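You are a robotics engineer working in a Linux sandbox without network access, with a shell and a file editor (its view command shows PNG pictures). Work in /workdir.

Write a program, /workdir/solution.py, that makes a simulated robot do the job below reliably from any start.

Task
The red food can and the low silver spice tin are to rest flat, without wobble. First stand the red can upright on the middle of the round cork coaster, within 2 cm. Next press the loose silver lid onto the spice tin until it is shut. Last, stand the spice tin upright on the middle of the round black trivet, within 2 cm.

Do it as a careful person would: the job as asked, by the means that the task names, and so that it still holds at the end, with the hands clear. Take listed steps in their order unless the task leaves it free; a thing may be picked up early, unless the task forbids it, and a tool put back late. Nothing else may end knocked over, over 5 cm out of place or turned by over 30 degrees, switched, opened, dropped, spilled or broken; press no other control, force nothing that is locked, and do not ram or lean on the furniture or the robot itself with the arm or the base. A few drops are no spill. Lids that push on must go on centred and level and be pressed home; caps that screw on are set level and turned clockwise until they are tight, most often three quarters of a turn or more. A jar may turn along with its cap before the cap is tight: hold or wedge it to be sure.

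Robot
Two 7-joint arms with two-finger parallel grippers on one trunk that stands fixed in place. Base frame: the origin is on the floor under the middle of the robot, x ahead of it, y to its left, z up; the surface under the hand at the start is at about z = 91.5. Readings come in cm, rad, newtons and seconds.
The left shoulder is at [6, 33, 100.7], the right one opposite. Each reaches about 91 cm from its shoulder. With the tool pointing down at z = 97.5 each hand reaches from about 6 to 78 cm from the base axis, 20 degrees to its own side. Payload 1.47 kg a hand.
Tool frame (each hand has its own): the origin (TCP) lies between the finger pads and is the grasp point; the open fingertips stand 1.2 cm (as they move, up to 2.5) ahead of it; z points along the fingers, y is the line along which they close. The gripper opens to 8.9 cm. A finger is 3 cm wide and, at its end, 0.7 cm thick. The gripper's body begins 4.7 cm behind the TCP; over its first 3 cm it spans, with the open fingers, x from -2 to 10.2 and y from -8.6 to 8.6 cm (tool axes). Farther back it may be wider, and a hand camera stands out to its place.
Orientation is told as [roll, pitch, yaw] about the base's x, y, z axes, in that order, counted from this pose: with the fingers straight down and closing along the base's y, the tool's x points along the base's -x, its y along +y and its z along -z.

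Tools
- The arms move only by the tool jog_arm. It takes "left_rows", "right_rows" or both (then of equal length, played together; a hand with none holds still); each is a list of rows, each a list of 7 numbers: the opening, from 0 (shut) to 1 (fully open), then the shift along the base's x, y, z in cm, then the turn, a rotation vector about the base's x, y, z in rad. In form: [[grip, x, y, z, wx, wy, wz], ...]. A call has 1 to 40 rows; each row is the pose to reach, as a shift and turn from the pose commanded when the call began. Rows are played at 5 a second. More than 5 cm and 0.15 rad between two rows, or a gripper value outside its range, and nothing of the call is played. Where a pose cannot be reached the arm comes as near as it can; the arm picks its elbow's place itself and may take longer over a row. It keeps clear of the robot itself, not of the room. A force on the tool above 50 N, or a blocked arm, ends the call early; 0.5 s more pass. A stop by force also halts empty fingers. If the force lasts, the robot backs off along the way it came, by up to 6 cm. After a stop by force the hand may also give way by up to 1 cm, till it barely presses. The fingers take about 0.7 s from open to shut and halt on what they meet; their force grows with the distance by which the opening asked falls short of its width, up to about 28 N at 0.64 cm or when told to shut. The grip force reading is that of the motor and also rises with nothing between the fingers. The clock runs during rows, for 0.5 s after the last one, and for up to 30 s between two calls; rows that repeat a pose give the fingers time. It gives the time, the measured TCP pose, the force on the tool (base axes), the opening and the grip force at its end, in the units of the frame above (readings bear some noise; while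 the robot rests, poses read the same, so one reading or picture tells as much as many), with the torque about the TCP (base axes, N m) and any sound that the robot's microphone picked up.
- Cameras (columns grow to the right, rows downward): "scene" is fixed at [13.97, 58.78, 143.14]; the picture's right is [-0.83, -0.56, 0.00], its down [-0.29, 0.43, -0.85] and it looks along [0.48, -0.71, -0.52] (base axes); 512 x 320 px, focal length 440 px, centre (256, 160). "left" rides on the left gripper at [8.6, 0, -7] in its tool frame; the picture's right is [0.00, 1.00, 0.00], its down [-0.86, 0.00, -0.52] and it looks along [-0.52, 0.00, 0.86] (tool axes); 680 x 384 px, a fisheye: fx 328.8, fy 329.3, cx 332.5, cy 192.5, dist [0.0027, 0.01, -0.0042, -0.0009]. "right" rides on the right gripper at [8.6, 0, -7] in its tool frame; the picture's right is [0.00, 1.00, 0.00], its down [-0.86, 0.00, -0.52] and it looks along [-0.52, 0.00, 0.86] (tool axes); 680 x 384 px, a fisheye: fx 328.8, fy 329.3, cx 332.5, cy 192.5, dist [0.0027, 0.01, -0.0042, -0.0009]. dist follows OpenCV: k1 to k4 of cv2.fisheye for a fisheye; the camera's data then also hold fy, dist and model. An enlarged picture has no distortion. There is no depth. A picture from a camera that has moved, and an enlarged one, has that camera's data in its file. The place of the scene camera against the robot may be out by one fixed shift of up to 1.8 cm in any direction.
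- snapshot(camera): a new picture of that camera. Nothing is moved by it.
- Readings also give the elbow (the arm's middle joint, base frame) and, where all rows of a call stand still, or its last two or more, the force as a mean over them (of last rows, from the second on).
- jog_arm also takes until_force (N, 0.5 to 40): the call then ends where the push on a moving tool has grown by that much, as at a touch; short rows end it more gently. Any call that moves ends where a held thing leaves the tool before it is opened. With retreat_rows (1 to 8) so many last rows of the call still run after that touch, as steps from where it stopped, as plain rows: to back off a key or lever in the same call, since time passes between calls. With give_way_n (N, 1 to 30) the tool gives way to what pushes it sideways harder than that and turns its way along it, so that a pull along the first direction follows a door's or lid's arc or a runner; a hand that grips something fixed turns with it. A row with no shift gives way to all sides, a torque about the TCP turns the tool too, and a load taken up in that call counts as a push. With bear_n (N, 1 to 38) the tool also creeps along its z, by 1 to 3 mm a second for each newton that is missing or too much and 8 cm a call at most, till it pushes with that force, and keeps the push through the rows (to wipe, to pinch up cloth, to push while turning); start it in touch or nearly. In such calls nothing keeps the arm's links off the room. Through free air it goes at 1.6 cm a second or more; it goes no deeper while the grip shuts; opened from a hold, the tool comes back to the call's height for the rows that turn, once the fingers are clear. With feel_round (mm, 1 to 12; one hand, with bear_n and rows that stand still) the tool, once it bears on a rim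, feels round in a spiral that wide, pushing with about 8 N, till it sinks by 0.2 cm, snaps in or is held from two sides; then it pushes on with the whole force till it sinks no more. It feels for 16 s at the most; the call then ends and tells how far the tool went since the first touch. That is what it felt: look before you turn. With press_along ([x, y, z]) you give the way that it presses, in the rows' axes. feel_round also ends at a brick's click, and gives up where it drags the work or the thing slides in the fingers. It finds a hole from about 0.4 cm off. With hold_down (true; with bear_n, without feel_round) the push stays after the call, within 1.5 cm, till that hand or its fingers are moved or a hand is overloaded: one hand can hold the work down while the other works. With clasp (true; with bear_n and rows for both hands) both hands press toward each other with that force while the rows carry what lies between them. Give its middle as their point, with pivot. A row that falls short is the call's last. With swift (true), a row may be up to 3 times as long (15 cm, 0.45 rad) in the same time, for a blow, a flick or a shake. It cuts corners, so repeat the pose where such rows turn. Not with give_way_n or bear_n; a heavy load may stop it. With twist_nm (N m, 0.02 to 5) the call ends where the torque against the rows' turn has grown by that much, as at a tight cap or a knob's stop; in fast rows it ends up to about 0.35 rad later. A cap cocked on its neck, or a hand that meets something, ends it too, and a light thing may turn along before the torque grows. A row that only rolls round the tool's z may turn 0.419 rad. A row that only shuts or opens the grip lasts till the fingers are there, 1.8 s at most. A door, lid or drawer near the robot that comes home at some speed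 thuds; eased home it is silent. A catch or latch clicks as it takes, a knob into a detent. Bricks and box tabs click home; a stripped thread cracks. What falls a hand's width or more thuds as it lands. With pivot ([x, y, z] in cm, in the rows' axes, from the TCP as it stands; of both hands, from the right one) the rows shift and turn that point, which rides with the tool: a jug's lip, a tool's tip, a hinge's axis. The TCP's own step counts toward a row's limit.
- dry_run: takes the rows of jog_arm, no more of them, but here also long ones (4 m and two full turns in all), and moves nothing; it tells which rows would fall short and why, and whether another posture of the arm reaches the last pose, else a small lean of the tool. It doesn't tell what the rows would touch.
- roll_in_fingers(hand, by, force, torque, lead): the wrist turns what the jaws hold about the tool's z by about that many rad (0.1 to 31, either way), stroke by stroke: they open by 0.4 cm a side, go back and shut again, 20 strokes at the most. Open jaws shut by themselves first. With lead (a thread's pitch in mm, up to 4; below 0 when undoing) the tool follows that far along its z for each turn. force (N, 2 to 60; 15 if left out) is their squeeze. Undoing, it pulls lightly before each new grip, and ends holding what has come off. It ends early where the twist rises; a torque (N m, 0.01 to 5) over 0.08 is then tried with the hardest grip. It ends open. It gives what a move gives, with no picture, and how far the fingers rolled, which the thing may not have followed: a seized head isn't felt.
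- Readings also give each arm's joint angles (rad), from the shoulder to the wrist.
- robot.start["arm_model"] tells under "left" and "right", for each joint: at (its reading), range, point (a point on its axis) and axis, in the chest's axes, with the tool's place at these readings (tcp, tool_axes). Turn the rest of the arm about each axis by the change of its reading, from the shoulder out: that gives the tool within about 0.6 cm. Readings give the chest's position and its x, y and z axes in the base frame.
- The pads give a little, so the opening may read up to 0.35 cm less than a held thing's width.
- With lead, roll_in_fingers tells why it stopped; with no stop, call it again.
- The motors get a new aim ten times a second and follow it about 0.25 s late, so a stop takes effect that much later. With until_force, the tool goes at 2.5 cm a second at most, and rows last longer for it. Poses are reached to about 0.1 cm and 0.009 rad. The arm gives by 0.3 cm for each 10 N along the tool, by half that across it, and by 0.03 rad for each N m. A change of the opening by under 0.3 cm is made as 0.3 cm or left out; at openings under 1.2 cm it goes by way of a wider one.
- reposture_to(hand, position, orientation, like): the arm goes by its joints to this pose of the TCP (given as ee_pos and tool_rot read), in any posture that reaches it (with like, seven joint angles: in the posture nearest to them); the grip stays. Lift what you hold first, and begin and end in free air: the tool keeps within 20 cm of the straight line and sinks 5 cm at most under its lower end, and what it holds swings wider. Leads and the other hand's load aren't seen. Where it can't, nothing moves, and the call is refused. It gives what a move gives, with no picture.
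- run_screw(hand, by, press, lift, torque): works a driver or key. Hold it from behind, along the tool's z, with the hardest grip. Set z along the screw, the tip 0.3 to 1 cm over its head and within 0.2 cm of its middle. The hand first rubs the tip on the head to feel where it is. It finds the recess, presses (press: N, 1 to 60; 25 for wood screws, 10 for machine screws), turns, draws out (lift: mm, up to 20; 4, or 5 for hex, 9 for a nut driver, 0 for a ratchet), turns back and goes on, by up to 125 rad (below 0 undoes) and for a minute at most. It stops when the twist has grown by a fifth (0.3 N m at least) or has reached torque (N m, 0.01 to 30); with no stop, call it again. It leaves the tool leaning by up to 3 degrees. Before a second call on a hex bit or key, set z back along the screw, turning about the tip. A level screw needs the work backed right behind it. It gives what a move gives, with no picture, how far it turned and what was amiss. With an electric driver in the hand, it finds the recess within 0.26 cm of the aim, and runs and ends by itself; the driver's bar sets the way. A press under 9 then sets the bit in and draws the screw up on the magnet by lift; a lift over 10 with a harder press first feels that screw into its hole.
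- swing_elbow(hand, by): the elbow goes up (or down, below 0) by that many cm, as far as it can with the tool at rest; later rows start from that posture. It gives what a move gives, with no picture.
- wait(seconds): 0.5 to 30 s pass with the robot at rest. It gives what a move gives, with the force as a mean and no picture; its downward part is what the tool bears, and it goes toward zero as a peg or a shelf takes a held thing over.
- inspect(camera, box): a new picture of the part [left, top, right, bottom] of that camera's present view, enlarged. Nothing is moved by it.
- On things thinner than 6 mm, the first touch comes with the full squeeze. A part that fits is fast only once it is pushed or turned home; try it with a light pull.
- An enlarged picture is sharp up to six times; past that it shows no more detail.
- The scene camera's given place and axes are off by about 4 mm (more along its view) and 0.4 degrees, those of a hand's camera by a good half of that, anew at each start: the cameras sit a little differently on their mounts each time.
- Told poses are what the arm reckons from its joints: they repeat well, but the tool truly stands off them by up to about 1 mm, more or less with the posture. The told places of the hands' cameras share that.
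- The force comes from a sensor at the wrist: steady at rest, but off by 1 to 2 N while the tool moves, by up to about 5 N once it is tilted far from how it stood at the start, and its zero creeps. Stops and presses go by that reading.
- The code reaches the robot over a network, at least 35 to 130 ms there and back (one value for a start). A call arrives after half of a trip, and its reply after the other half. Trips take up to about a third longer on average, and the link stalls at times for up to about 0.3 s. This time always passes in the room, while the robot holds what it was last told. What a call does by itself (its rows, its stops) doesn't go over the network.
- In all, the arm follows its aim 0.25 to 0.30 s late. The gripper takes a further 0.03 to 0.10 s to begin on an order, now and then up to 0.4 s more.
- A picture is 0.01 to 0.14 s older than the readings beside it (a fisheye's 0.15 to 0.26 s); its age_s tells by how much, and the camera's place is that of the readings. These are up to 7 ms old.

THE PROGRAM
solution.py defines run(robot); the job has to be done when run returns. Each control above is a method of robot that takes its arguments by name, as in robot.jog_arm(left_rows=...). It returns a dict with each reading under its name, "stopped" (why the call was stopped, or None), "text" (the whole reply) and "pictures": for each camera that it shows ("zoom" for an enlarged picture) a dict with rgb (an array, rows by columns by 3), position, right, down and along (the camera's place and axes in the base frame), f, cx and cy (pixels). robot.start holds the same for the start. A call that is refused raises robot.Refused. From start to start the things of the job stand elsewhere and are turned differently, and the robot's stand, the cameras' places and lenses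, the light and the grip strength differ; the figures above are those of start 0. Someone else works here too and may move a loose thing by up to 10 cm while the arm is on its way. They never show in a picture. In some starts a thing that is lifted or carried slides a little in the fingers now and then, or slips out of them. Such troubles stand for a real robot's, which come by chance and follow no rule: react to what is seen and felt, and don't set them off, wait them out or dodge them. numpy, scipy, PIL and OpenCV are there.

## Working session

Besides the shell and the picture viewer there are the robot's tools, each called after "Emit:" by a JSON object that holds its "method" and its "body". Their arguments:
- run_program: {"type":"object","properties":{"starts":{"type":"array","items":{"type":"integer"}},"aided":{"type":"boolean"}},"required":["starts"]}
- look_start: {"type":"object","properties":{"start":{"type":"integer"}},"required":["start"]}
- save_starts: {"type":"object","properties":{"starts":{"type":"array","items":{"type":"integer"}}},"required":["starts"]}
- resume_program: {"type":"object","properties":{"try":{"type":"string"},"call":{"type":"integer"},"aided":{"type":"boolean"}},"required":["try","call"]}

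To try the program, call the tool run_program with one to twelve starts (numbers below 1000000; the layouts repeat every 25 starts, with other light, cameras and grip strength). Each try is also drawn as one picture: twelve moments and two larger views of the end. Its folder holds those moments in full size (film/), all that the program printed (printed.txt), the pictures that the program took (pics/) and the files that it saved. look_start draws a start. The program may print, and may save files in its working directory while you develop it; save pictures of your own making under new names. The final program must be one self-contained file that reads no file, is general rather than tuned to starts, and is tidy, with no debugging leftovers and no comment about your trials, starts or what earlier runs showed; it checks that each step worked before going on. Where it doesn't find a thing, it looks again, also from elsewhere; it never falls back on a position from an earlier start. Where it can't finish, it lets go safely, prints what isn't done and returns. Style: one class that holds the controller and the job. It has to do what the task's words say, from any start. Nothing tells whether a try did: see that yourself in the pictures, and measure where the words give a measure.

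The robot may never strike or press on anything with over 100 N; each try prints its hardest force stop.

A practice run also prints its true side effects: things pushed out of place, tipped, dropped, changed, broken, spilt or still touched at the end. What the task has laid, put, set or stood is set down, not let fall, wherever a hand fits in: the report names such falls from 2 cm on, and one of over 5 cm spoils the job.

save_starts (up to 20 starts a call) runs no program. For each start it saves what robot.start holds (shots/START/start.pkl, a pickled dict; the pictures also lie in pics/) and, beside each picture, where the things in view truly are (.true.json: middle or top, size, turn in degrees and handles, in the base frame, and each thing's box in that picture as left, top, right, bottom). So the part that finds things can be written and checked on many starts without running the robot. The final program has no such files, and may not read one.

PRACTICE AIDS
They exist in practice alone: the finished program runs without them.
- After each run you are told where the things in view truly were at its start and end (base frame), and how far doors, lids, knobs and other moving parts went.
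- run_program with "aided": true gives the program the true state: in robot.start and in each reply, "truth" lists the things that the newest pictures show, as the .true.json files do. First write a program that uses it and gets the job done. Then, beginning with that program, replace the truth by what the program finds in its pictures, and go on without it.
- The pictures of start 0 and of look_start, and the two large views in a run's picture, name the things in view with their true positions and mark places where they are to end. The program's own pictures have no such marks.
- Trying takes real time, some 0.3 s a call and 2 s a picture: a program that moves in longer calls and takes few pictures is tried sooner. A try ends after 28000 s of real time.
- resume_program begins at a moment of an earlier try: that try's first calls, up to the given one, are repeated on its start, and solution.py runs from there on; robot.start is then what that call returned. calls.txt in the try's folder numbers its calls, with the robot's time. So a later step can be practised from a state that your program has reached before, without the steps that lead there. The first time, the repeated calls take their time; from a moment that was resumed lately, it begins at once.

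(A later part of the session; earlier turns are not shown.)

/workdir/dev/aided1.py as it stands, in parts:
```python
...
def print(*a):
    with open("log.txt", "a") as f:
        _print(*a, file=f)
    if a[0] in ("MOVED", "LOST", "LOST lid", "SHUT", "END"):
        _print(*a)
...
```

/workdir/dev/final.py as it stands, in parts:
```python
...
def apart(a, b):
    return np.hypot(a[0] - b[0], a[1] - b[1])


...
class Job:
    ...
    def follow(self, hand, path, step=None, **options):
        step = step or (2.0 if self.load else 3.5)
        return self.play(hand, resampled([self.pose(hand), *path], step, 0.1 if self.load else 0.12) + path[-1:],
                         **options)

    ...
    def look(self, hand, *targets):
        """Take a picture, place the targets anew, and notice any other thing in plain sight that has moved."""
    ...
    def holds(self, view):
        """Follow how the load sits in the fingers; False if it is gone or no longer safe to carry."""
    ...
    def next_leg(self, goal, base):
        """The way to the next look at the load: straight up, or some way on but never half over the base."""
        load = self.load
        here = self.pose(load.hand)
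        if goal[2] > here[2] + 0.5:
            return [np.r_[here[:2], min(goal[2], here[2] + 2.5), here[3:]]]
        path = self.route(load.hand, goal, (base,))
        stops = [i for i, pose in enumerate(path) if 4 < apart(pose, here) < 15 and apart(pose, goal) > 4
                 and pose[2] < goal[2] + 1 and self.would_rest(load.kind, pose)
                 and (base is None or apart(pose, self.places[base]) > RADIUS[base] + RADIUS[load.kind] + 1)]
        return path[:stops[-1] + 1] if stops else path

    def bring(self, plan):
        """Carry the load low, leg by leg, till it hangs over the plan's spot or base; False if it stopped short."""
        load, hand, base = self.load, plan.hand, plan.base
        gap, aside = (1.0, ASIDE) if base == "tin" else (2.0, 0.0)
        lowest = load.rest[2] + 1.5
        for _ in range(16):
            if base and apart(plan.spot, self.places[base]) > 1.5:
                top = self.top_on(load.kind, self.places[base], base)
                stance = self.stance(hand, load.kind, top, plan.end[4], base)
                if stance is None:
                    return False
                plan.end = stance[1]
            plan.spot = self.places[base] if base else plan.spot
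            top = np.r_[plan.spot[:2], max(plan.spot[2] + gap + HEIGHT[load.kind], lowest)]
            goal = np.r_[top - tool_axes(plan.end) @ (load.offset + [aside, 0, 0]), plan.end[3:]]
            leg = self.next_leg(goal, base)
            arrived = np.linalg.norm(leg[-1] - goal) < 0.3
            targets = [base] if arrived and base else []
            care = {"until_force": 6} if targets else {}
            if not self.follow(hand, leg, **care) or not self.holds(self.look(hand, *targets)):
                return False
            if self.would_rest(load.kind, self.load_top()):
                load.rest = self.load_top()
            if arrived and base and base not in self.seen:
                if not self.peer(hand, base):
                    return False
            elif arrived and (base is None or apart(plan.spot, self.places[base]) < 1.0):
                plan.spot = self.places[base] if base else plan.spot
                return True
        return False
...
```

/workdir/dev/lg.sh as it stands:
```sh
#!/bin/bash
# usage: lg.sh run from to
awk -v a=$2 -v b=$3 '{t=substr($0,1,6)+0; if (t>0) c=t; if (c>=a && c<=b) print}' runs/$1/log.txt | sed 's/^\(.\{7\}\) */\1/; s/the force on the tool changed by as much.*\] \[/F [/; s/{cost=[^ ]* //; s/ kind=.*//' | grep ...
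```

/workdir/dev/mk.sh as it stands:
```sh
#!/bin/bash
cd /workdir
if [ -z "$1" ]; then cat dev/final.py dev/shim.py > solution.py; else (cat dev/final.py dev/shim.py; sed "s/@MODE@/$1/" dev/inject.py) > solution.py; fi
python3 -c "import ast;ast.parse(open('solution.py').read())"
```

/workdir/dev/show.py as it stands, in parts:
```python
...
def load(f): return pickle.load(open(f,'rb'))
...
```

```bash
cd /workdir && cat > dev/slides.py <<'E'
import glob,re,collections
cnt=collections.Counter(); tim=collections.Counter()
for f in sorted(glob.glob('runs/*/log.txt')):
    L=open(f).read().split('\n'); leg=0; prev=None; drop=False; shots=[]; t0=0
    for l in L:
        s=l[7:].strip()
        if s.startswith('> bring'): leg=0; drop=False; t0=float(l[:6])
        if s.startswith('@ DROP'): drop=True
        if s.startswith('#'): shots.append((float(l[:6]),re.search(r'\[(.*?)\]',s)[1]))
        if 'left the tool' in s or 'thud' in s: print(f,l[:6],'drop' if drop else '',s[:170])
        if s.startswith('. sinking'):
            leg+=1
            m=re.search(r'= \(([-\d.]+),([-\d.]+)\)',s); k=s.split(' [')[0][10:]
            if not drop:
                cnt[k,leg]+=1
                if abs(float(m[1]))>0.6: print(f.split('/')[1],k,'leg',leg,m[1],m[2],round(shots[-2][0]-t0,1),round(shots[-1][0]-t0,1),shots[-2][1],'->',shots[-1][1])
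print(sorted(cnt.items()))
E
python3 dev/slides.py
```

```text
012_start205 lidded tin leg 4 -0.64 0.17 8.0 11.7 52.73, -8.56, 97.74, -2.68, -0.0 -> 44.21, -20.52, 97.74, -2.83, 0.0
012_start206 lidded tin leg 2 2.88 0.41 2.5 5.0 59.84, 0.19, 96.38, -2.6, -0.0 -> 59.83, 0.2, 97.72, -2.6, 0.0
012_start209 can leg 1 1.60 0.31 0.0 2.4 48.96, 17.71, 100.57, 2.8, 0.0 -> 49.0, 17.7, 102.72, 2.8, 0.0
012_start209 lidded tin leg 4 1.36 0.65 7.6 11.3 58.95, -16.78, 97.66, -2.98, -0.0 -> 51.68, -30.51, 97.69, -3.1, -0.0
013_start217 tin leg 1 3.20 0.66 0.0 2.8 73.91, -7.0, 94.0, -2.25, 0.35 -> 73.91, -7.0, 95.98, -2.25, 0.35
013_start223 tin leg 1 1.68 0.90 0.0 2.8 75.71, -2.38, 93.93, 2.68, 0.5 -> 75.73, -2.42, 95.92, 2.68, 0.5
runs/014_start300/log.txt  109.4 drop ! stopped in row 4 (left hand): the held thing left the tool; the commanded pose is now the measured one  [] [([63.72, 17.61, 101.84], 0.0)]
runs/014_start303/log.txt  260.7 drop ! stopped in row 4 (right hand): the held thing left the tool; the commanded pose is now the measured one  [] [([55.41, -5.61, 100.87], 0.0)]
014_start307 tin leg 1 2.16 0.51 0.0 2.2 62.73, -7.5, 93.95, -2.72, 0.0 -> 62.73, -7.45, 95.91, -2.72, -0.0
runs/014_start307/log.txt  164.5 drop ! stopped in row 4 (left hand): the held thing left the tool; the commanded pose is now the measured one  [] [([56.51, -2.1, 101.85], 0.0)]
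runs/014_start308/log.txt  104.8  ! stopped in row 1 (left hand): the held thing left the tool; the commanded pose is now the measured one  [] [([30.43, 49.86, 100.0], 0.0)]
runs/014_start308/log.txt  105.8 drop ! stopped in row 3 (left hand): the held thing left the tool; the commanded pose is now the measured one  [] [([30.42, 49.85, 102.2], 0.0)]
runs/014_start310/log.txt  109.4 drop ! stopped in row 3 (right hand): the held thing left the tool; the commanded pose is now the measured one  [] [([57.51, -5.81, 101.59], 0.0)]
runs/016_start308/log.txt  236.8  ! stopped in row 7 (left hand): the held thing left the tool; the commanded pose is now the measured one  [] [([41.52, 41.38, 98.83], 7.35)]
016_start315 can leg 1 1.92 0.50 0.0 2.4 49.08, 22.65, 100.5, 2.91, 0.0 -> 49.04, 22.66, 102.55, 2.91, 0.0
017_start342 lidded tin leg 2 1.20 0.57 2.2 4.5 64.05, -8.81, 96.39, -1.87, -0.0 -> 64.06, -8.79, 97.77, -1.87, -0.0
017_start344 tin leg 2 1.44 0.51 2.4 5.5 71.47, 2.26, 95.88, 2.53, 0.2 -> 63.71, 0.72, 96.0, 2.56, 0.2
[(('can', 1), 47), (('can', 2), 40), (('can', 3), 2), (('lidded tin', 1), 56), (('lidded tin', 2), 56), (('lidded tin', 3), 51), (('lidded tin', 4), 35), (('lidded tin', 5), 10), (('lidded tin', 6), 2), (('lidded tin', 7), 1), (('tin', 1), 32), (('tin', 2), 25), (('tin', 3), 18), (('tin', 4), 4)]
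```

```bash
cd /workdir && python3 - <<'E'
s=open('dev/final.py').read()
old="""            care = {"until_force": 6} if targets else {}
            if not self.follow(hand, leg, **care) or not self.holds(self.look(hand, *targets)):
                return False
"""
new="""            if targets:  # a load that sinks on this leg would meet the base's edge
                arrived = self.follow(hand, leg, until_force=3)
                touches += not arrived
            elif not self.follow(hand, leg):
                return False
            if touches > 2 or not self.holds(self.look(hand, *targets)):
                return False
"""
assert old in s
s=s.replace(old,new)
old="""        lowest = load.rest[2] + 1.5
"""
new="""        lowest = load.rest[2] + 1.5
        touches = 0
"""
assert old in s
s=s.replace(old,new)
old="if 4 < apart(pose, here) < 15 and"
assert old in s
s=s.replace(old,"if 2.5 < apart(pose, here) < 15 and")
open('dev/final.py','w').write(s)
E
dev/mk.sh move && grep -n "^MODE" solution.py
```

```text
1117:MODE = "move"
```

Emit:
{"method": "run_program", "body": {"starts": [350,352,354,358,360,363,366,371], "aided": true}}

```text
start 350: the program ran to its end; ended at 502 s after 363 calls; force stops 0; side effects: none; picture: runs/018_start350/film.png
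truly, at the start (base frame, cm): can of tomatoes middle [54.0, 17.7, 97.8], turned -90.0 degrees; cork coaster middle [53.0, 20.0, 91.9], turned -90.0 degrees; spice tin middle [65.0, 16.4, 93.8], turned 138.0 degrees; trivet middle [51.3, -42.9, 92.4], turned -160.0 degrees
truly, at the end (base frame, cm): can of tomatoes middle [53.2, 19.9, 97.8], turned -83.0 degrees; cork coaster middle [53.0, 20.0, 91.9], turned -90.0 degrees; spice tin middle [51.6, -42.5, 95.6], turned 131.0 degrees; trivet middle [51.3, -42.9, 92.4], turned -160.0 degrees; spice tin lid middle [51.6, -42.5, 97.6], turned 28.0 degrees
truly, parts that move: linen drawer slides from 0 (shut) to 360 (open) mm: 0 at the start, 0 to 0 on the way, 0 at the end; utensil drawer slides from 0 (shut) to 360 (open) mm: 0 at the start, 0 to 0 on the way, 0 at the end; cookbook cover turns from 0 (shut) to 175 (open) degrees: 0 at the start, 0 to 0 on the way, 0 at the end; first chapters of the cookbook turns from 0 (shut) to 165 (open) degrees: 0 at the start, 0 to 0 on the way, 0 at the end
Done.

start 352: the program ran to its end; ended at 395 s after 299 calls; force stops 0; side effects: none; picture: runs/018_start352/film.png
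truly, at the start (base frame, cm): can of tomatoes middle [49.0, 27.7, 97.8], turned -90.0 degrees; cork coaster middle [48.0, 30.0, 91.9], turned -90.0 degrees; spice tin middle [72.5, 9.2, 93.8], turned -155.0 degrees; trivet middle [50.8, -18.4, 92.4], turned 11.0 degrees; spice tin lid middle [59.0, 13.0, 92.1], turned -90.0 degrees; linen drawer middle [54.3, -10.8, 78.4], slid to 0.0 (shut 0.0, open 36.0); empty ramekin middle [73.0, -10.0, 94.1], turned -90.0 degrees; teaspoon middle [75.9, -20.7, 95.5], turned 56.0 degrees; mustard ramekin middle [74.4, -22.7, 94.1], turned -90.0 degrees
truly, at the end (base frame, cm): can of tomatoes middle [47.0, 30.3, 97.8], turned -84.0 degrees; cork coaster middle [47.5, 30.0, 91.9], turned -90.0 degrees; spice tin middle [51.3, -18.4, 95.6], turned -158.0 degrees; trivet middle [50.8, -18.4, 92.4], turned 11.0 degrees; spice tin lid middle [51.3, -18.5, 97.6], turned -105.0 degrees
truly, parts that move: linen drawer slides from 0 (shut) to 360 (open) mm: 0 at the start, 0 to 0 on the way, 0 at the end; utensil drawer slides from 0 (shut) to 360 (open) mm: 0 at the start, 0 to 0 on the way, 0 at the end; cookbook cover turns from 0 (shut) to 175 (open) degrees: 0 at the start, 0 to 0 on the way, 0 at the end; first chapters of the cookbook turns from 0 (shut) to 165 (open) degrees: 0 at the start, 0 to 0 on the way, 0 at the end
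Done.

start 354: the program ran to its end; ended at 338 s after 243 calls; force stops 0; side effects: none; picture: runs/018_start354/film.png
truly, at the start (base frame, cm): can of tomatoes middle [54.0, 22.7, 97.8], turned -90.0 degrees; cork coaster middle [53.0, 25.0, 91.9], turned -90.0 degrees; spice tin middle [65.7, 18.6, 93.8], turned 85.0 degrees; trivet middle [63.0, -41.8, 92.4], turned -97.0 degrees
truly, at the end (base frame, cm): can of tomatoes middle [53.3, 25.0, 97.8], turned -87.0 degrees; cork coaster middle [53.0, 25.0, 91.9], turned -90.0 degrees; spice tin middle [63.3, -41.4, 95.6], turned 27.0 degrees; trivet middle [63.0, -41.8, 92.4], turned -97.0 degrees; spice tin lid middle [63.3, -41.4, 97.6], turned -89.0 degrees
truly, parts that move: utensil drawer slides from 0 (shut) to 360 (open) mm: 0 at the start, 0 to 0 on the way, 0 at the end; linen drawer slides from 0 (shut) to 360 (open) mm: 0 at the start, 0 to 0 on the way, 0 at the end; cookbook cover turns from 0 (shut) to 175 (open) degrees: 0 at the start, 0 to 0 on the way, 0 at the end; first chapters of the cookbook turns from 0 (shut) to 165 (open) degrees: 0 at the start, 0 to 0 on the way, 0 at the end
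Done.

start 358: the program ran to its end; ended at 338 s after 263 calls; force stops 0; side effects: none; picture: runs/018_start358/film.png
truly, at the start (base frame, cm): can of tomatoes middle [22.1, 61.3, 97.8], turned -45.0 degrees; cork coaster middle [19.8, 62.2, 91.9], turned -45.0 degrees; spice tin middle [32.4, 50.9, 93.8], turned -144.0 degrees; trivet middle [57.4, 16.8, 92.4], turned 160.0 degrees; cornbread middle [20.8, 97.5, 94.1]; cast-iron skillet middle [14.1, 102.8, 94.4], turned 142.0 degrees; utensil drawer middle [16.6, 74.3, 78.4], slid to 0.0 (shut 0.0, open 36.0); empty ramekin middle [41.3, 74.8, 94.1], turned -45.0 degrees; honey ramekin middle [38.7, 87.4, 94.1], turned -45.0 degrees; honey dipper middle [41.2, 89.2, 96.2], turned -47.0 degrees; spice tin lid middle [39.6, 58.0, 92.1], turned -45.0 degrees; cookbook cover middle [38.1, 103.2, 104.7], turned to 0.0 degrees (shut 0.0, open 175.0)
truly, at the end (base frame, cm): can of tomatoes middle [19.9, 62.4, 97.8], turned -40.0 degrees; cork coaster middle [19.8, 62.2, 91.9], turned -45.0 degrees; spice tin middle [57.7, 16.9, 95.6], turned 167.0 degrees; trivet middle [57.4, 16.8, 92.4], turned 160.0 degrees; spice tin lid middle [57.8, 16.9, 97.6], turned -5.0 degrees; empty ramekin middle [41.3, 74.8, 94.1], turned -45.0 degrees; empty ramekin middle [65.8, 51.6, 94.1], turned -45.0 degrees
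truly, parts that move: utensil drawer slides from 0 (shut) to 360 (open) mm: 0 at the start, 0 to 0 on the way, 0 at the end; cookbook cover turns from 0 (shut) to 175 (open) degrees: 0 at the start, 0 to 0 on the way, 0 at the end; linen drawer slides from 0 (shut) to 360 (open) mm: 0 at the start, 0 to 0 on the way, 0 at the end
Done.

start 360: the program ran to its end; ended at 201 s after 147 calls; force stops 0; side effects: none; picture: runs/018_start360/film.png
truly, at the start (base frame, cm): can of tomatoes middle [39.0, 17.7, 97.8], turned -90.0 degrees; cork coaster middle [38.0, 20.0, 91.9], turned -90.0 degrees; spice tin middle [62.8, -5.2, 93.8], turned -158.0 degrees; trivet middle [44.5, -16.8, 92.4], turned 174.0 degrees; spice tin lid middle [49.0, 3.0, 92.1], turned -90.0 degrees; empty ramekin middle [62.1, 13.7, 94.1], turned -90.0 degrees; empty ramekin middle [63.0, -20.0, 94.1], turned -90.0 degrees; honey ramekin middle [69.2, 24.5, 94.1], turned -90.0 degrees; honey dipper middle [72.2, 24.0, 96.2], turned -92.0 degrees; teaspoon middle [65.9, -30.7, 95.5], turned 56.0 degrees
truly, at the end (base frame, cm): can of tomatoes middle [38.2, 19.9, 97.8], turned -87.0 degrees; cork coaster middle [38.0, 20.0, 91.9], turned -90.0 degrees; spice tin middle [45.0, -16.7, 95.6], turned -162.0 degrees; trivet middle [44.5, -16.8, 92.4], turned 174.0 degrees; spice tin lid middle [45.0, -16.7, 97.6], turned -152.0 degrees; cornbread middle [63.7, 44.2, 94.1]; cast-iron skillet middle [62.7, 52.7, 94.4], turned 97.0 degrees; teaspoon middle [65.9, -30.7, 95.5], turned 56.0 degrees; mustard ramekin middle [64.4, -32.7, 94.1], turned -90.0 degrees; utensil drawer middle [44.3, 30.7, 78.4], slid to 0.0 (shut 0.0, open 36.0)
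truly, parts that move: cookbook cover turns from 0 (shut) to 175 (open) degrees: 0 at the start, 0 to 0 on the way, 0 at the end; first chapters of the cookbook turns from 0 (shut) to 165 (open) degrees: 0 at the start, 0 to 0 on the way, 0 at the end; utensil drawer slides from 0 (shut) to 360 (open) mm: 0 at the start, 0 to 0 on the way, 0 at the end; linen drawer slides from 0 (shut) to 360 (open) mm: 0 at the start, 0 to 0 on the way, 0 at the end
Done.

start 363: the program ran to its end; ended at 433 s after 329 calls; force stops 0; side effects: none; picture: runs/018_start363/film.png
truly, at the start (base frame, cm): can of tomatoes middle [54.0, 22.7, 97.8], turned -90.0 degrees; cork coaster middle [53.0, 25.0, 91.9], turned -90.0 degrees; spice tin middle [78.7, 3.1, 93.8], turned -2.0 degrees; trivet middle [52.7, -27.2, 92.4], turned -95.0 degrees; spice tin lid middle [64.0, 8.0, 92.1], turned -90.0 degrees
truly, at the end (base frame, cm): can of tomatoes middle [53.4, 25.0, 97.8], turned -88.0 degrees; cork coaster middle [53.0, 25.0, 91.9], turned -90.0 degrees; spice tin middle [53.1, -27.2, 95.6], turned -28.0 degrees; trivet middle [52.7, -27.2, 92.4], turned -95.0 degrees; spice tin lid middle [53.1, -27.3, 97.6], turned -161.0 degrees
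truly, parts that move: utensil drawer slides from 0 (shut) to 360 (open) mm: 0 at the start, 0 to 0 on the way, 0 at the end; linen drawer slides from 0 (shut) to 360 (open) mm: 0 at the start, 0 to 0 on the way, 0 at the end; cookbook cover turns from 0 (shut) to 175 (open) degrees: 0 at the start, 0 to 0 on the way, 0 at the end
Done.

start 366: the program ran to its end; ended at 454 s after 323 calls; force stops 0; side effects: none; picture: runs/018_start366/film.png
truly, at the start (base frame, cm): can of tomatoes middle [49.0, 17.7, 97.8], turned -90.0 degrees; cork coaster middle [48.0, 20.0, 91.9], turned -90.0 degrees; spice tin middle [72.3, -3.1, 93.8], turned 165.0 degrees; trivet middle [53.7, -36.7, 92.4], turned 142.0 degrees; spice tin lid middle [59.0, 3.0, 92.1], turned -90.0 degrees; empty ramekin middle [72.1, 13.7, 94.1], turned -90.0 degrees
truly, at the end (base frame, cm): can of tomatoes middle [48.3, 20.2, 97.8], turned -77.0 degrees; cork coaster middle [48.0, 20.0, 91.9], turned -90.0 degrees; spice tin middle [53.9, -36.4, 95.6], turned 126.0 degrees; trivet middle [53.7, -36.7, 92.4], turned 142.0 degrees; spice tin lid middle [53.9, -36.4, 97.6], turned -172.0 degrees
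truly, parts that move: linen drawer slides from 0 (shut) to 360 (open) mm: 0 at the start, 0 to 0 on the way, 0 at the end; utensil drawer slides from 0 (shut) to 360 (open) mm: 0 at the start, 0 to 0 on the way, 0 at the end; cookbook cover turns from 0 (shut) to 175 (open) degrees: 0 at the start, 0 to 0 on the way, 0 at the end
Done.

start 371: the program ran to its end; ended at 345 s after 230 calls; force stops 0; side effects: none; picture: runs/018_start371/film.png
truly, at the start (base frame, cm): can of tomatoes middle [54.0, 17.7, 97.8], turned -90.0 degrees; cork coaster middle [53.0, 20.0, 91.9], turned -90.0 degrees; spice tin middle [67.8, -7.5, 93.8], turned -17.0 degrees; trivet middle [46.6, -4.6, 92.4], turned -19.0 degrees; spice tin lid middle [64.0, 3.0, 92.1], turned -90.0 degrees
truly, at the end (base frame, cm): can of tomatoes middle [53.3, 19.9, 97.8], turned -88.0 degrees; cork coaster middle [53.0, 20.0, 91.9], turned -90.0 degrees; spice tin middle [46.9, -4.6, 95.6], turned 107.0 degrees; trivet middle [46.6, -4.6, 92.4], turned -19.0 degrees
truly, parts that move: linen drawer slides from 0 (shut) to 360 (open) mm: 0 at the start, 0 to 0 on the way, 0 at the end; utensil drawer slides from 0 (shut) to 360 (open) mm: 0 at the start, 0 to 0 on the way, 0 at the end; cookbook cover turns from 0 (shut) to 175 (open) degrees: 0 at the start, 0 to 0 on the way, 0 at the end
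Done.
```

```bash
cd /workdir && python3 dev/summ.py 018 | cut -c1-420; grep -h PLAN runs/018*/log.txt
```

```text
018_start350 survey 1 1 (0.46, 'tin') picks 10 snap 1 seat [[97.31, 97.31], [97.72, 96.93]] 
   75.4:@ MOVED can [54.04, 17.69, 103.3] to [56.45, 9.29, 102.5] 77.5:visit=F 77.5:pick=F 85.6:reach_for=F 87.9:pick=F 94.6:visit=F 94.6:pick=F sink[can]2.32,0.71 
   162.3:@ MOVED tin [65.25, 16.5, 96.1] to [69.75, 24.1, 96.1] 166.9:visit=F 
   166.9:@ SHIFT belief tin [69.8, 24.18, 96.1] to [60.44, 22.91, 96.1] 171.2:visit=F 209.5:seat_lid=F sink[lidded tin]2.00,0.57 sink[lidded tin]1.92,0.66 285.5:holds=F 285.5:bring=F 
   293.7:@ MOVED lidded tin [69.62, 24.03, 96.4] to [69.57, 24.11, 96.4] 
   312.0:@ SHIFT belief trivet [51.75, -43.25, 93.3] to [55.81, -38.01, 93.3] 320.8:visit=F 377.5:peer right trivet 389.5:peer right trivet 401.5:peer right trivet 413.6:peer right trivet 425.7:peer right trivet 437.7:peer right trivet 449.7:peer right trivet 461.8:peer right trivet
018_start352 survey 1 1 (0.39, 'tin') picks 12 snap 1 seat [[96.96]] 
   37.2:@ SHIFT belief coaster [48.0, 30.0, 92.3] to [48.03, 38.42, 92.3] 51.4:visit=F 73.9:holds=F 73.9:bring=F 
   81.2:@ MOVED can [48.98, 27.69, 103.3] to [55.83, 26.78, 102.5] 83.3:visit=F 83.3:pick=F sink[can]3.52,0.44 104.6:holds=F 104.6:bring=F sink[tin]2.00,0.73 165.0:holds=F 165.0:bring=F 
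   235.5:@ MOVED lid [59.05, 13.05, 92.7] to [49.93, 14.82, 92.7] 238.3:visit=F 238.3:pick=F 
   253.9:@ SHIFT belief tin [58.58, -0.32, 96.1] to [66.95, 1.96, 96.1] 253.9:bring=F 263.8:visit=F 263.8:pick=F
018_start354 survey 1 2 (0.25, 'coaster') picks 8 snap 1 seat [[96.97]] 
   125.8:@ MOVED can [54.01, 22.72, 103.3] to [51.78, 14.73, 102.5] 127.9:visit=F 127.9:pick=F 133.3:visit=F 133.3:pick=F 
   198.6:@ MOVED lid [63.8, 8.05, 92.7] to [57.06, 5.99, 92.7] 202.2:visit=F 202.2:pick=F sink[lidded tin]-0.48,0.69
018_start358 survey 1 1 (0.44, 'coaster') picks 9 snap 1 seat [[96.97]] 
   75.8:@ MOVED can [22.12, 61.34, 103.3] to [27.1, 69.4, 102.5] 77.8:visit=F 77.8:pick=F 
   92.0:@ SHIFT belief coaster [19.75, 62.25, 92.3] to [15.08, 66.42, 92.3] 
   142.6:@ MOVED tin [32.25, 51.0, 96.1] to [30.17, 57.14, 96.1] 145.8:visit=F 
   145.8:@ SHIFT belief tin [30.13, 57.13, 96.1] to [29.22, 49.4, 96.1] 150.0:visit=F 
   184.6:@ MOVED lid [39.55, 57.8, 92.7] to [36.81, 49.82, 92.7] 188.4:visit=F 188.4:pick=F sink[lidded tin]1.92,0.44 sink[lidded tin]1.92,0.61 243.2:holds=F 243.2:bring=F 
   252.9:@ MOVED lidded tin [30.1, 56.99, 96.4] to [30.06, 57.04, 96.4]
018_start360 survey 1 1 (0.46, 'can') picks 3 snap 1 seat [[96.95]] 
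   33.2:@ SHIFT belief coaster [38.0, 20.25, 92.3] to [43.21, 21.37, 92.3] 47.3:visit=F 
   94.5:@ SHIFT belief tin [62.78, -5.23, 96.1] to [53.88, -8.64, 96.1] 110.0:peer right tin
018_start363 survey 1 2 (0.29, 'tin') picks 13 snap 1 seat [[97.01]] 
   122.1:@ MOVED can [54.01, 22.58, 103.3] to [52.27, 14.44, 102.5] 124.2:visit=F 124.2:pick=F 
   138.5:@ SHIFT belief coaster [53.25, 25.0, 92.3] to [54.8, 18.37, 92.3] 
   187.7:@ MOVED tin [79.25, 3.0, 96.1] to [72.66, 2.3, 96.1] 191.5:visit=F 191.5:pick=F 
   250.5:@ MOVED lid [64.05, 7.8, 92.7] to [57.8, 13.11, 92.7] 253.8:visit=F 253.8:pick=F 
   268.0:@ SHIFT belief tin [57.92, -3.0, 96.1] to [62.86, -10.46, 96.1] 268.0:bring=F 282.6:visit=F 282.6:pick=F sink[lidded tin]1.92,0.52 sink[lidded tin]1.84,0.62 344.4:holds=F 344.4:bring=F 
   351.5:@ MOVED lidded tin [58.03, -3.1, 96.4] to [57.95, -3.12, 96.4] 
   388.4:@ SHIFT belief trivet [53.0, -27.5, 93.3] to [51.54, -18.8, 93.3]
018_start366 survey 1 1 (0.38, 'tin') picks 14 snap 1 seat [[97.8, 96.99]] 
   34.7:@ SHIFT belief coaster [48.0, 20.25, 92.3] to [44.23, 14.94, 92.3] 49.1:peer left coaster 52.0:visit=F 
   83.8:@ MOVED can [49.01, 17.67, 103.3] to [45.61, 10.0, 102.5] 86.0:visit=F 86.0:pick=F 94.9:reach_for=F 97.6:pick=F 104.7:visit=F 104.7:pick=F 
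   177.6:@ MOVED tin [72.26, -3.09, 96.1] to [66.56, -5.98, 96.1] 180.6:reach_for=F 183.6:pick=F 186.3:visit=F 186.3:pick=F 
   240.2:@ MOVED lid [59.05, 3.05, 92.7] to [61.95, 10.85, 92.7] 243.0:visit=F 243.0:pick=F 
   297.9:@ SHIFT belief tin [58.2, -0.92, 96.1] to [52.6, -6.47, 96.1] sink[lidded tin]2.08,0.70 sink[lidded tin]2.08,0.58 351.6:holds=F 351.6:bring=F 
   360.2:@ MOVED lidded tin [58.11, -0.91, 96.4] to [58.08, -0.85, 96.4] 
   378.1:@ SHIFT belief trivet [54.25, -37.0, 93.3] to [57.44, -29.0, 93.3] 387.5:visit=F
018_start371 survey 1 1 (0.32, 'lid') picks 7 snap 1 seat [[97.0]] 
   59.5:@ SHIFT belief coaster [53.25, 20.0, 92.3] to [56.58, 24.15, 92.3] 
   116.8:@ MOVED tin [68.0, -7.5, 96.1] to [73.68, -4.79, 96.1] 122.2:visit=F 
   273.0:@ MOVED lidded tin [46.63, 10.32, 96.4] to [55.57, 6.41, 96.4] 275.9:reach_for=F 278.7:pick=F 
   303.0:@ SHIFT belief trivet [46.5, -4.25, 93.3] to [47.42, 4.5, 93.3]
PLAN {'move': {'can': 'visit', 'tin': 'visit', 'lidded tin': 'visit'}, 'shift': {'trivet': 'visit', 'tin': 'visit'}}
PLAN {'move': {'can': 'visit', 'lid': 'visit'}, 'shift': {'coaster': 'visit', 'tin': 'bring'}}
PLAN {'move': {'can': 'visit', 'tin': 'reach', 'lid': 'visit'}, 'shift': {}}
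PLAN {'move': {'can': 'visit', 'tin': 'visit', 'lid': 'visit', 'lidded tin': 'visit'}, 'shift': {'coaster': 'bring', 'tin': 'visit'}}
PLAN {'move': {}, 'shift': {'coaster': 'visit', 'tin': 'bring'}}
PLAN {'move': {'can': 'visit', 'tin': 'visit', 'lid': 'visit', 'lidded tin': 'visit'}, 'shift': {'coaster': 'bring', 'trivet': 'bring', 'tin': 'bring'}}
PLAN {'move': {'can': 'visit', 'tin': 'reach', 'lid': 'visit', 'lidded tin': 'visit'}, 'shift': {'coaster': 'visit', 'trivet': 'visit', 'tin': 'bring'}}
PLAN {'move': {'tin': 'visit', 'lidded tin': 'reach'}, 'shift': {'coaster': 'bring', 'trivet': 'bring'}}
```

View /workdir/runs/018_start371/film.png

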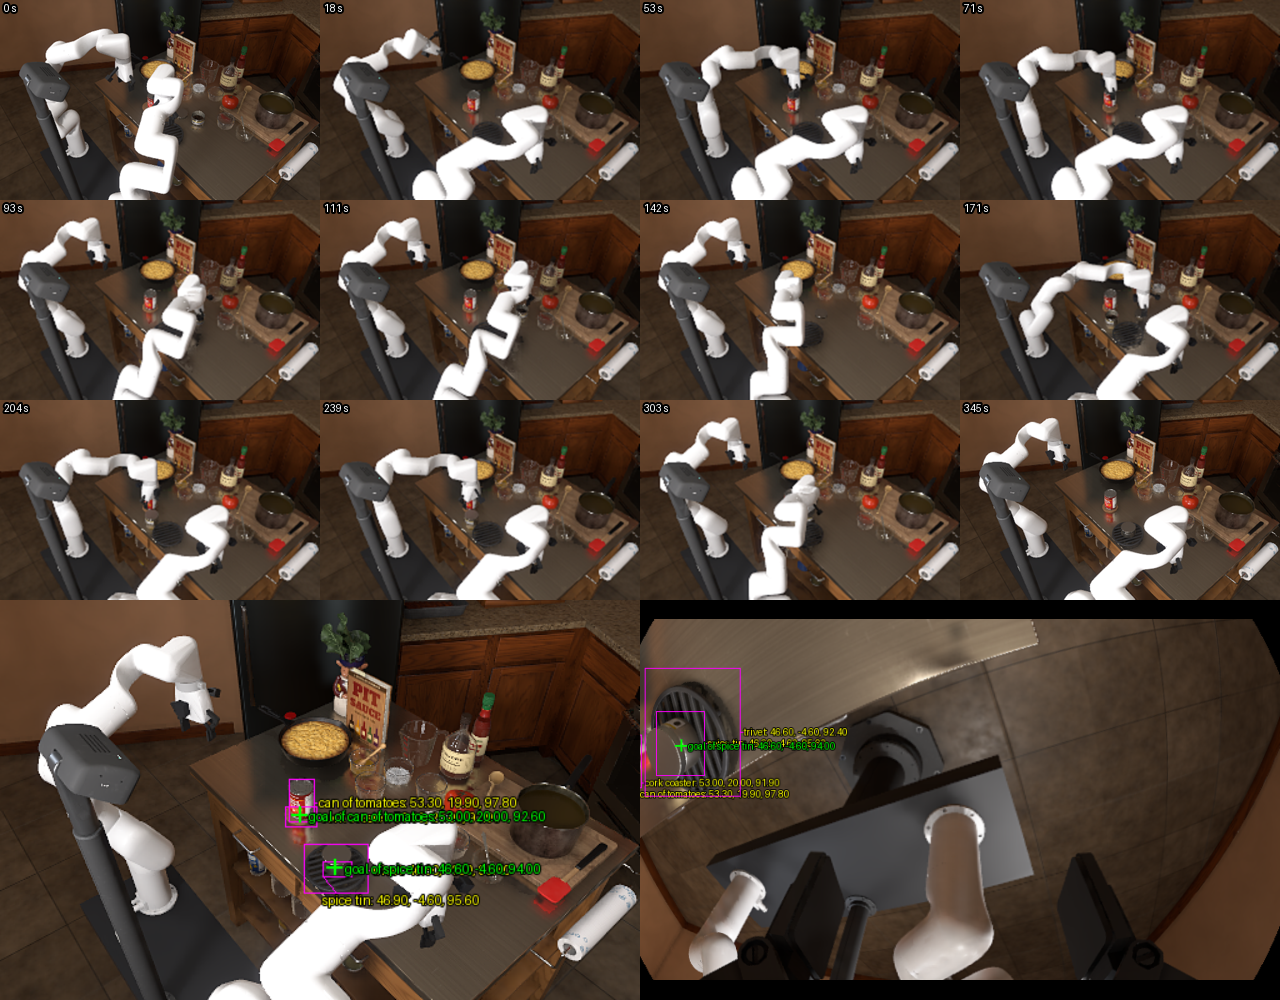

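```bash
cd /workdir && dev/lg.sh 018_start350 345 405 | grep -v "measure" | head -70; echo -----; dev/lg.sh 018_start352 60 112 | grep -v "measure" | head -90
```

```text
 377.5 # 74 right [51.8, -42.69, 97.76, -2.66, 0.75] 8.21 [-1.0, -0.4, -1.5]
 377.5 < look right trivet = view {}
       . sinking lidded tin [51.82, -42.68, 100.27] = (-0.00,0.79)
 377.5 < holds view = True [1.72, 0.0, -1.83]
 377.5 > peer right trivet
 380.6 # 75 right [58.89, -39.05, 97.7, -2.65, 0.75] 8.21 [-0.8, 0.1, -1.3]
 380.6 < look right trivet = view {}
 384.4 # 76 right [44.69, -46.32, 97.81, -2.66, 0.75] 8.21 [-0.8, 0.1, -1.5]
 384.4 < look right trivet = view {trivet:[51.81, -42.76, 93.3]}
 384.4 < peer = True 
 389.5 # 77 right [51.78, -42.85, 97.72, -2.66, 0.76] 8.21 [-0.6, -0.2, -1.5]
 389.5 < look right trivet = view {}
       . sinking lidded tin [51.78, -42.85, 100.23] = (-0.00,0.99)
 389.5 < holds view = True [1.72, 0.0, -1.83]
 389.5 > peer right trivet
 392.6 # 78 right [58.88, -39.11, 97.64, -2.66, 0.75] 8.21 [-0.7, -0.3, -1.5]
 392.6 < look right trivet = view {}
 396.4 # 79 right [44.69, -46.59, 97.76, -2.66, 0.75] 8.21 [-0.8, 0.0, -1.7]
 396.4 < look right trivet = view {trivet:[51.81, -42.76, 93.3]}
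 396.4 < peer = True 
 401.5 # 80 right [51.76, -42.76, 97.61, -2.66, 0.75] 8.21 [-0.7, 0.0, -1.3]
 401.5 < look right trivet = view {}
       . sinking lidded tin [51.76, -42.76, 100.12] = (-0.00,0.99)
 401.5 < holds view = True [1.72, 0.0, -1.83]
 401.5 > peer right trivet
 404.7 # 81 right [58.87, -39.0, 97.66, -2.66, 0.75] 8.21 [-0.8, 0.1, -1.2]
 404.7 < look right trivet = view {}
-----
  60.0 # 12 left [49.03, 27.71, 106.35, 3.02, 0.0] 8.89 [0.0, 0.1, 0.3]
  64.3 < reach_for left can 3.02 0.00 = True 
  66.7 # 13 left [48.98, 27.69, 100.52, 3.02, 0.0] 7.44 [-0.3, 0.1, 0.8]
  66.7 < look left = view {}
  66.7 < pick = True 
  66.7 > bring hand=left start=[48.98, 27.69, 100.5, 3.02, 0.0] end=[58.37, 27.2, 99.7, 3.03, 0.0]
  69.1 # 14 left [49.0, 27.73, 102.01, 3.02, -0.0] 7.44 [-0.2, 0.1, -4.3]
  69.1 < look left = view {}
       . sinking can [49.03, 27.73, 104.79] = (-0.00,0.87)
  69.1 < holds view = True [0.02, 0.0, -2.78]
  73.9 # 15 left [58.4, 27.1, 102.15, 3.04, 0.0] 6.49 [0.5, -0.8, 0.5]
  73.9 < look left = view {lid:[59.05, 13.05, 92.7]}
  73.9 < holds view = False [0.02, 0.0, -2.78]
  73.9 < bring = False 
  73.9 > set_down
  73.9 > let_go 102.50
  79.2 # 16 left [58.36, 27.11, 109.44, 3.04, 0.0] 8.89 [-0.1, -0.1, -0.2]
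  79.2 < look left can = view {can:[55.83, 26.78, 102.5] lid:[59.05, 13.05, 92.7]}
  81.2 @ MOVED can [48.98, 27.69, 103.3] to [55.83, 26.78, 102.5]
  81.2 > visit left [49.03, 27.71, 100.5, 3.02, 0.0] can
  83.3 # 17 left [49.06, 27.72, 110.33, 3.02, 0.0] 8.89 [-0.3, 0.0, 0.0]
  83.3 < look left can = view {can:[55.71, 26.85, 103.3]}
  83.3 < visit = False 
  83.3 < pick = False 
  83.3 < stand = False 
  83.3 > stand can coaster
  83.3 < plan can [48.03, 29.92, 92.3] coaster = hand=left start=[55.71, 26.85, 100.5, 3.02, 0.0] end=[48.03, 29.92, 100.5, 3.07, 0.0]
  83.3 > visit left [48.03, 29.92, 100.5, 3.07, 0.0] coaster
  86.1 # 18 left [47.97, 29.91, 105.97, 3.07, -0.0] 8.89 [0.0, -0.3, 0.0]
  86.1 < look left coaster = view {coaster:[48.03, 29.92, 92.3]}
  86.1 < visit = True 
  86.1 > pick hand=left start=[55.71, 26.85, 100.5, 3.02, 0.0] end=[48.03, 29.92, 100.5, 3.07, 0.0]
  86.1 > visit left [55.71, 26.85, 100.5, 3.02, 0.0] can
  89.1 # 19 left [55.75, 26.84, 110.29, 3.02, -0.0] 8.89 [0.0, -0.3, -0.2]
  89.1 < look left can = view {can:[55.32, 26.97, 102.5] lid:[59.05, 13.05, 92.7]}
  89.1 < visit = True 
  92.2 # 20 left [55.31, 26.98, 105.5, 3.02, 0.0] 8.89 [-0.2, 0.3, 0.3]
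  96.6 < reach_for left can 3.02 0.00 = True 
  98.8 # 21 left [55.37, 26.93, 99.67, 3.03, 0.0] 7.44 [-0.1, 1.3, 1.2]
  98.8 < look left = view {lid:[59.05, 13.05, 92.7]}
  98.8 < pick = True 
  98.8 > bring hand=left start=[55.71, 26.85, 100.5, 3.02, 0.0] end=[48.03, 29.92, 100.5, 3.07, 0.0]
 101.4 # 22 left [55.29, 26.91, 102.17, 3.03, -0.0] 7.44 [-0.3, -0.2, -4.5]
 101.4 < look left = view {lid:[59.05, 13.05, 92.7]}
       . sinking can [55.26, 26.91, 105.0] = (-0.00,0.95)
 101.4 < holds view = True [-0.04, 0.0, -2.83]
 103.5 ! stopped in row 2 (left hand): F [([54.26, 27.31, 102.5], 7.52)]
 104.6 # 23 left [54.25, 27.31, 102.5, 3.03, 0.0] 7.48 [0.6, 0.0, 1.0]
 104.6 < look left coaster = view {lid:[59.05, 13.05, 92.7]}
       . sinking can [54.21, 27.31, 105.33] = (3.52,0.44)
 104.6 < holds view = False [-0.04, 0.0, 0.69]
 104.6 < bring = False 
 104.6 > set_down
 110.7 ! stopped in row 6 (left hand): F [([55.39, 27.04, 102.53], 7.44)]
 110.7 > let_go 102.50
```

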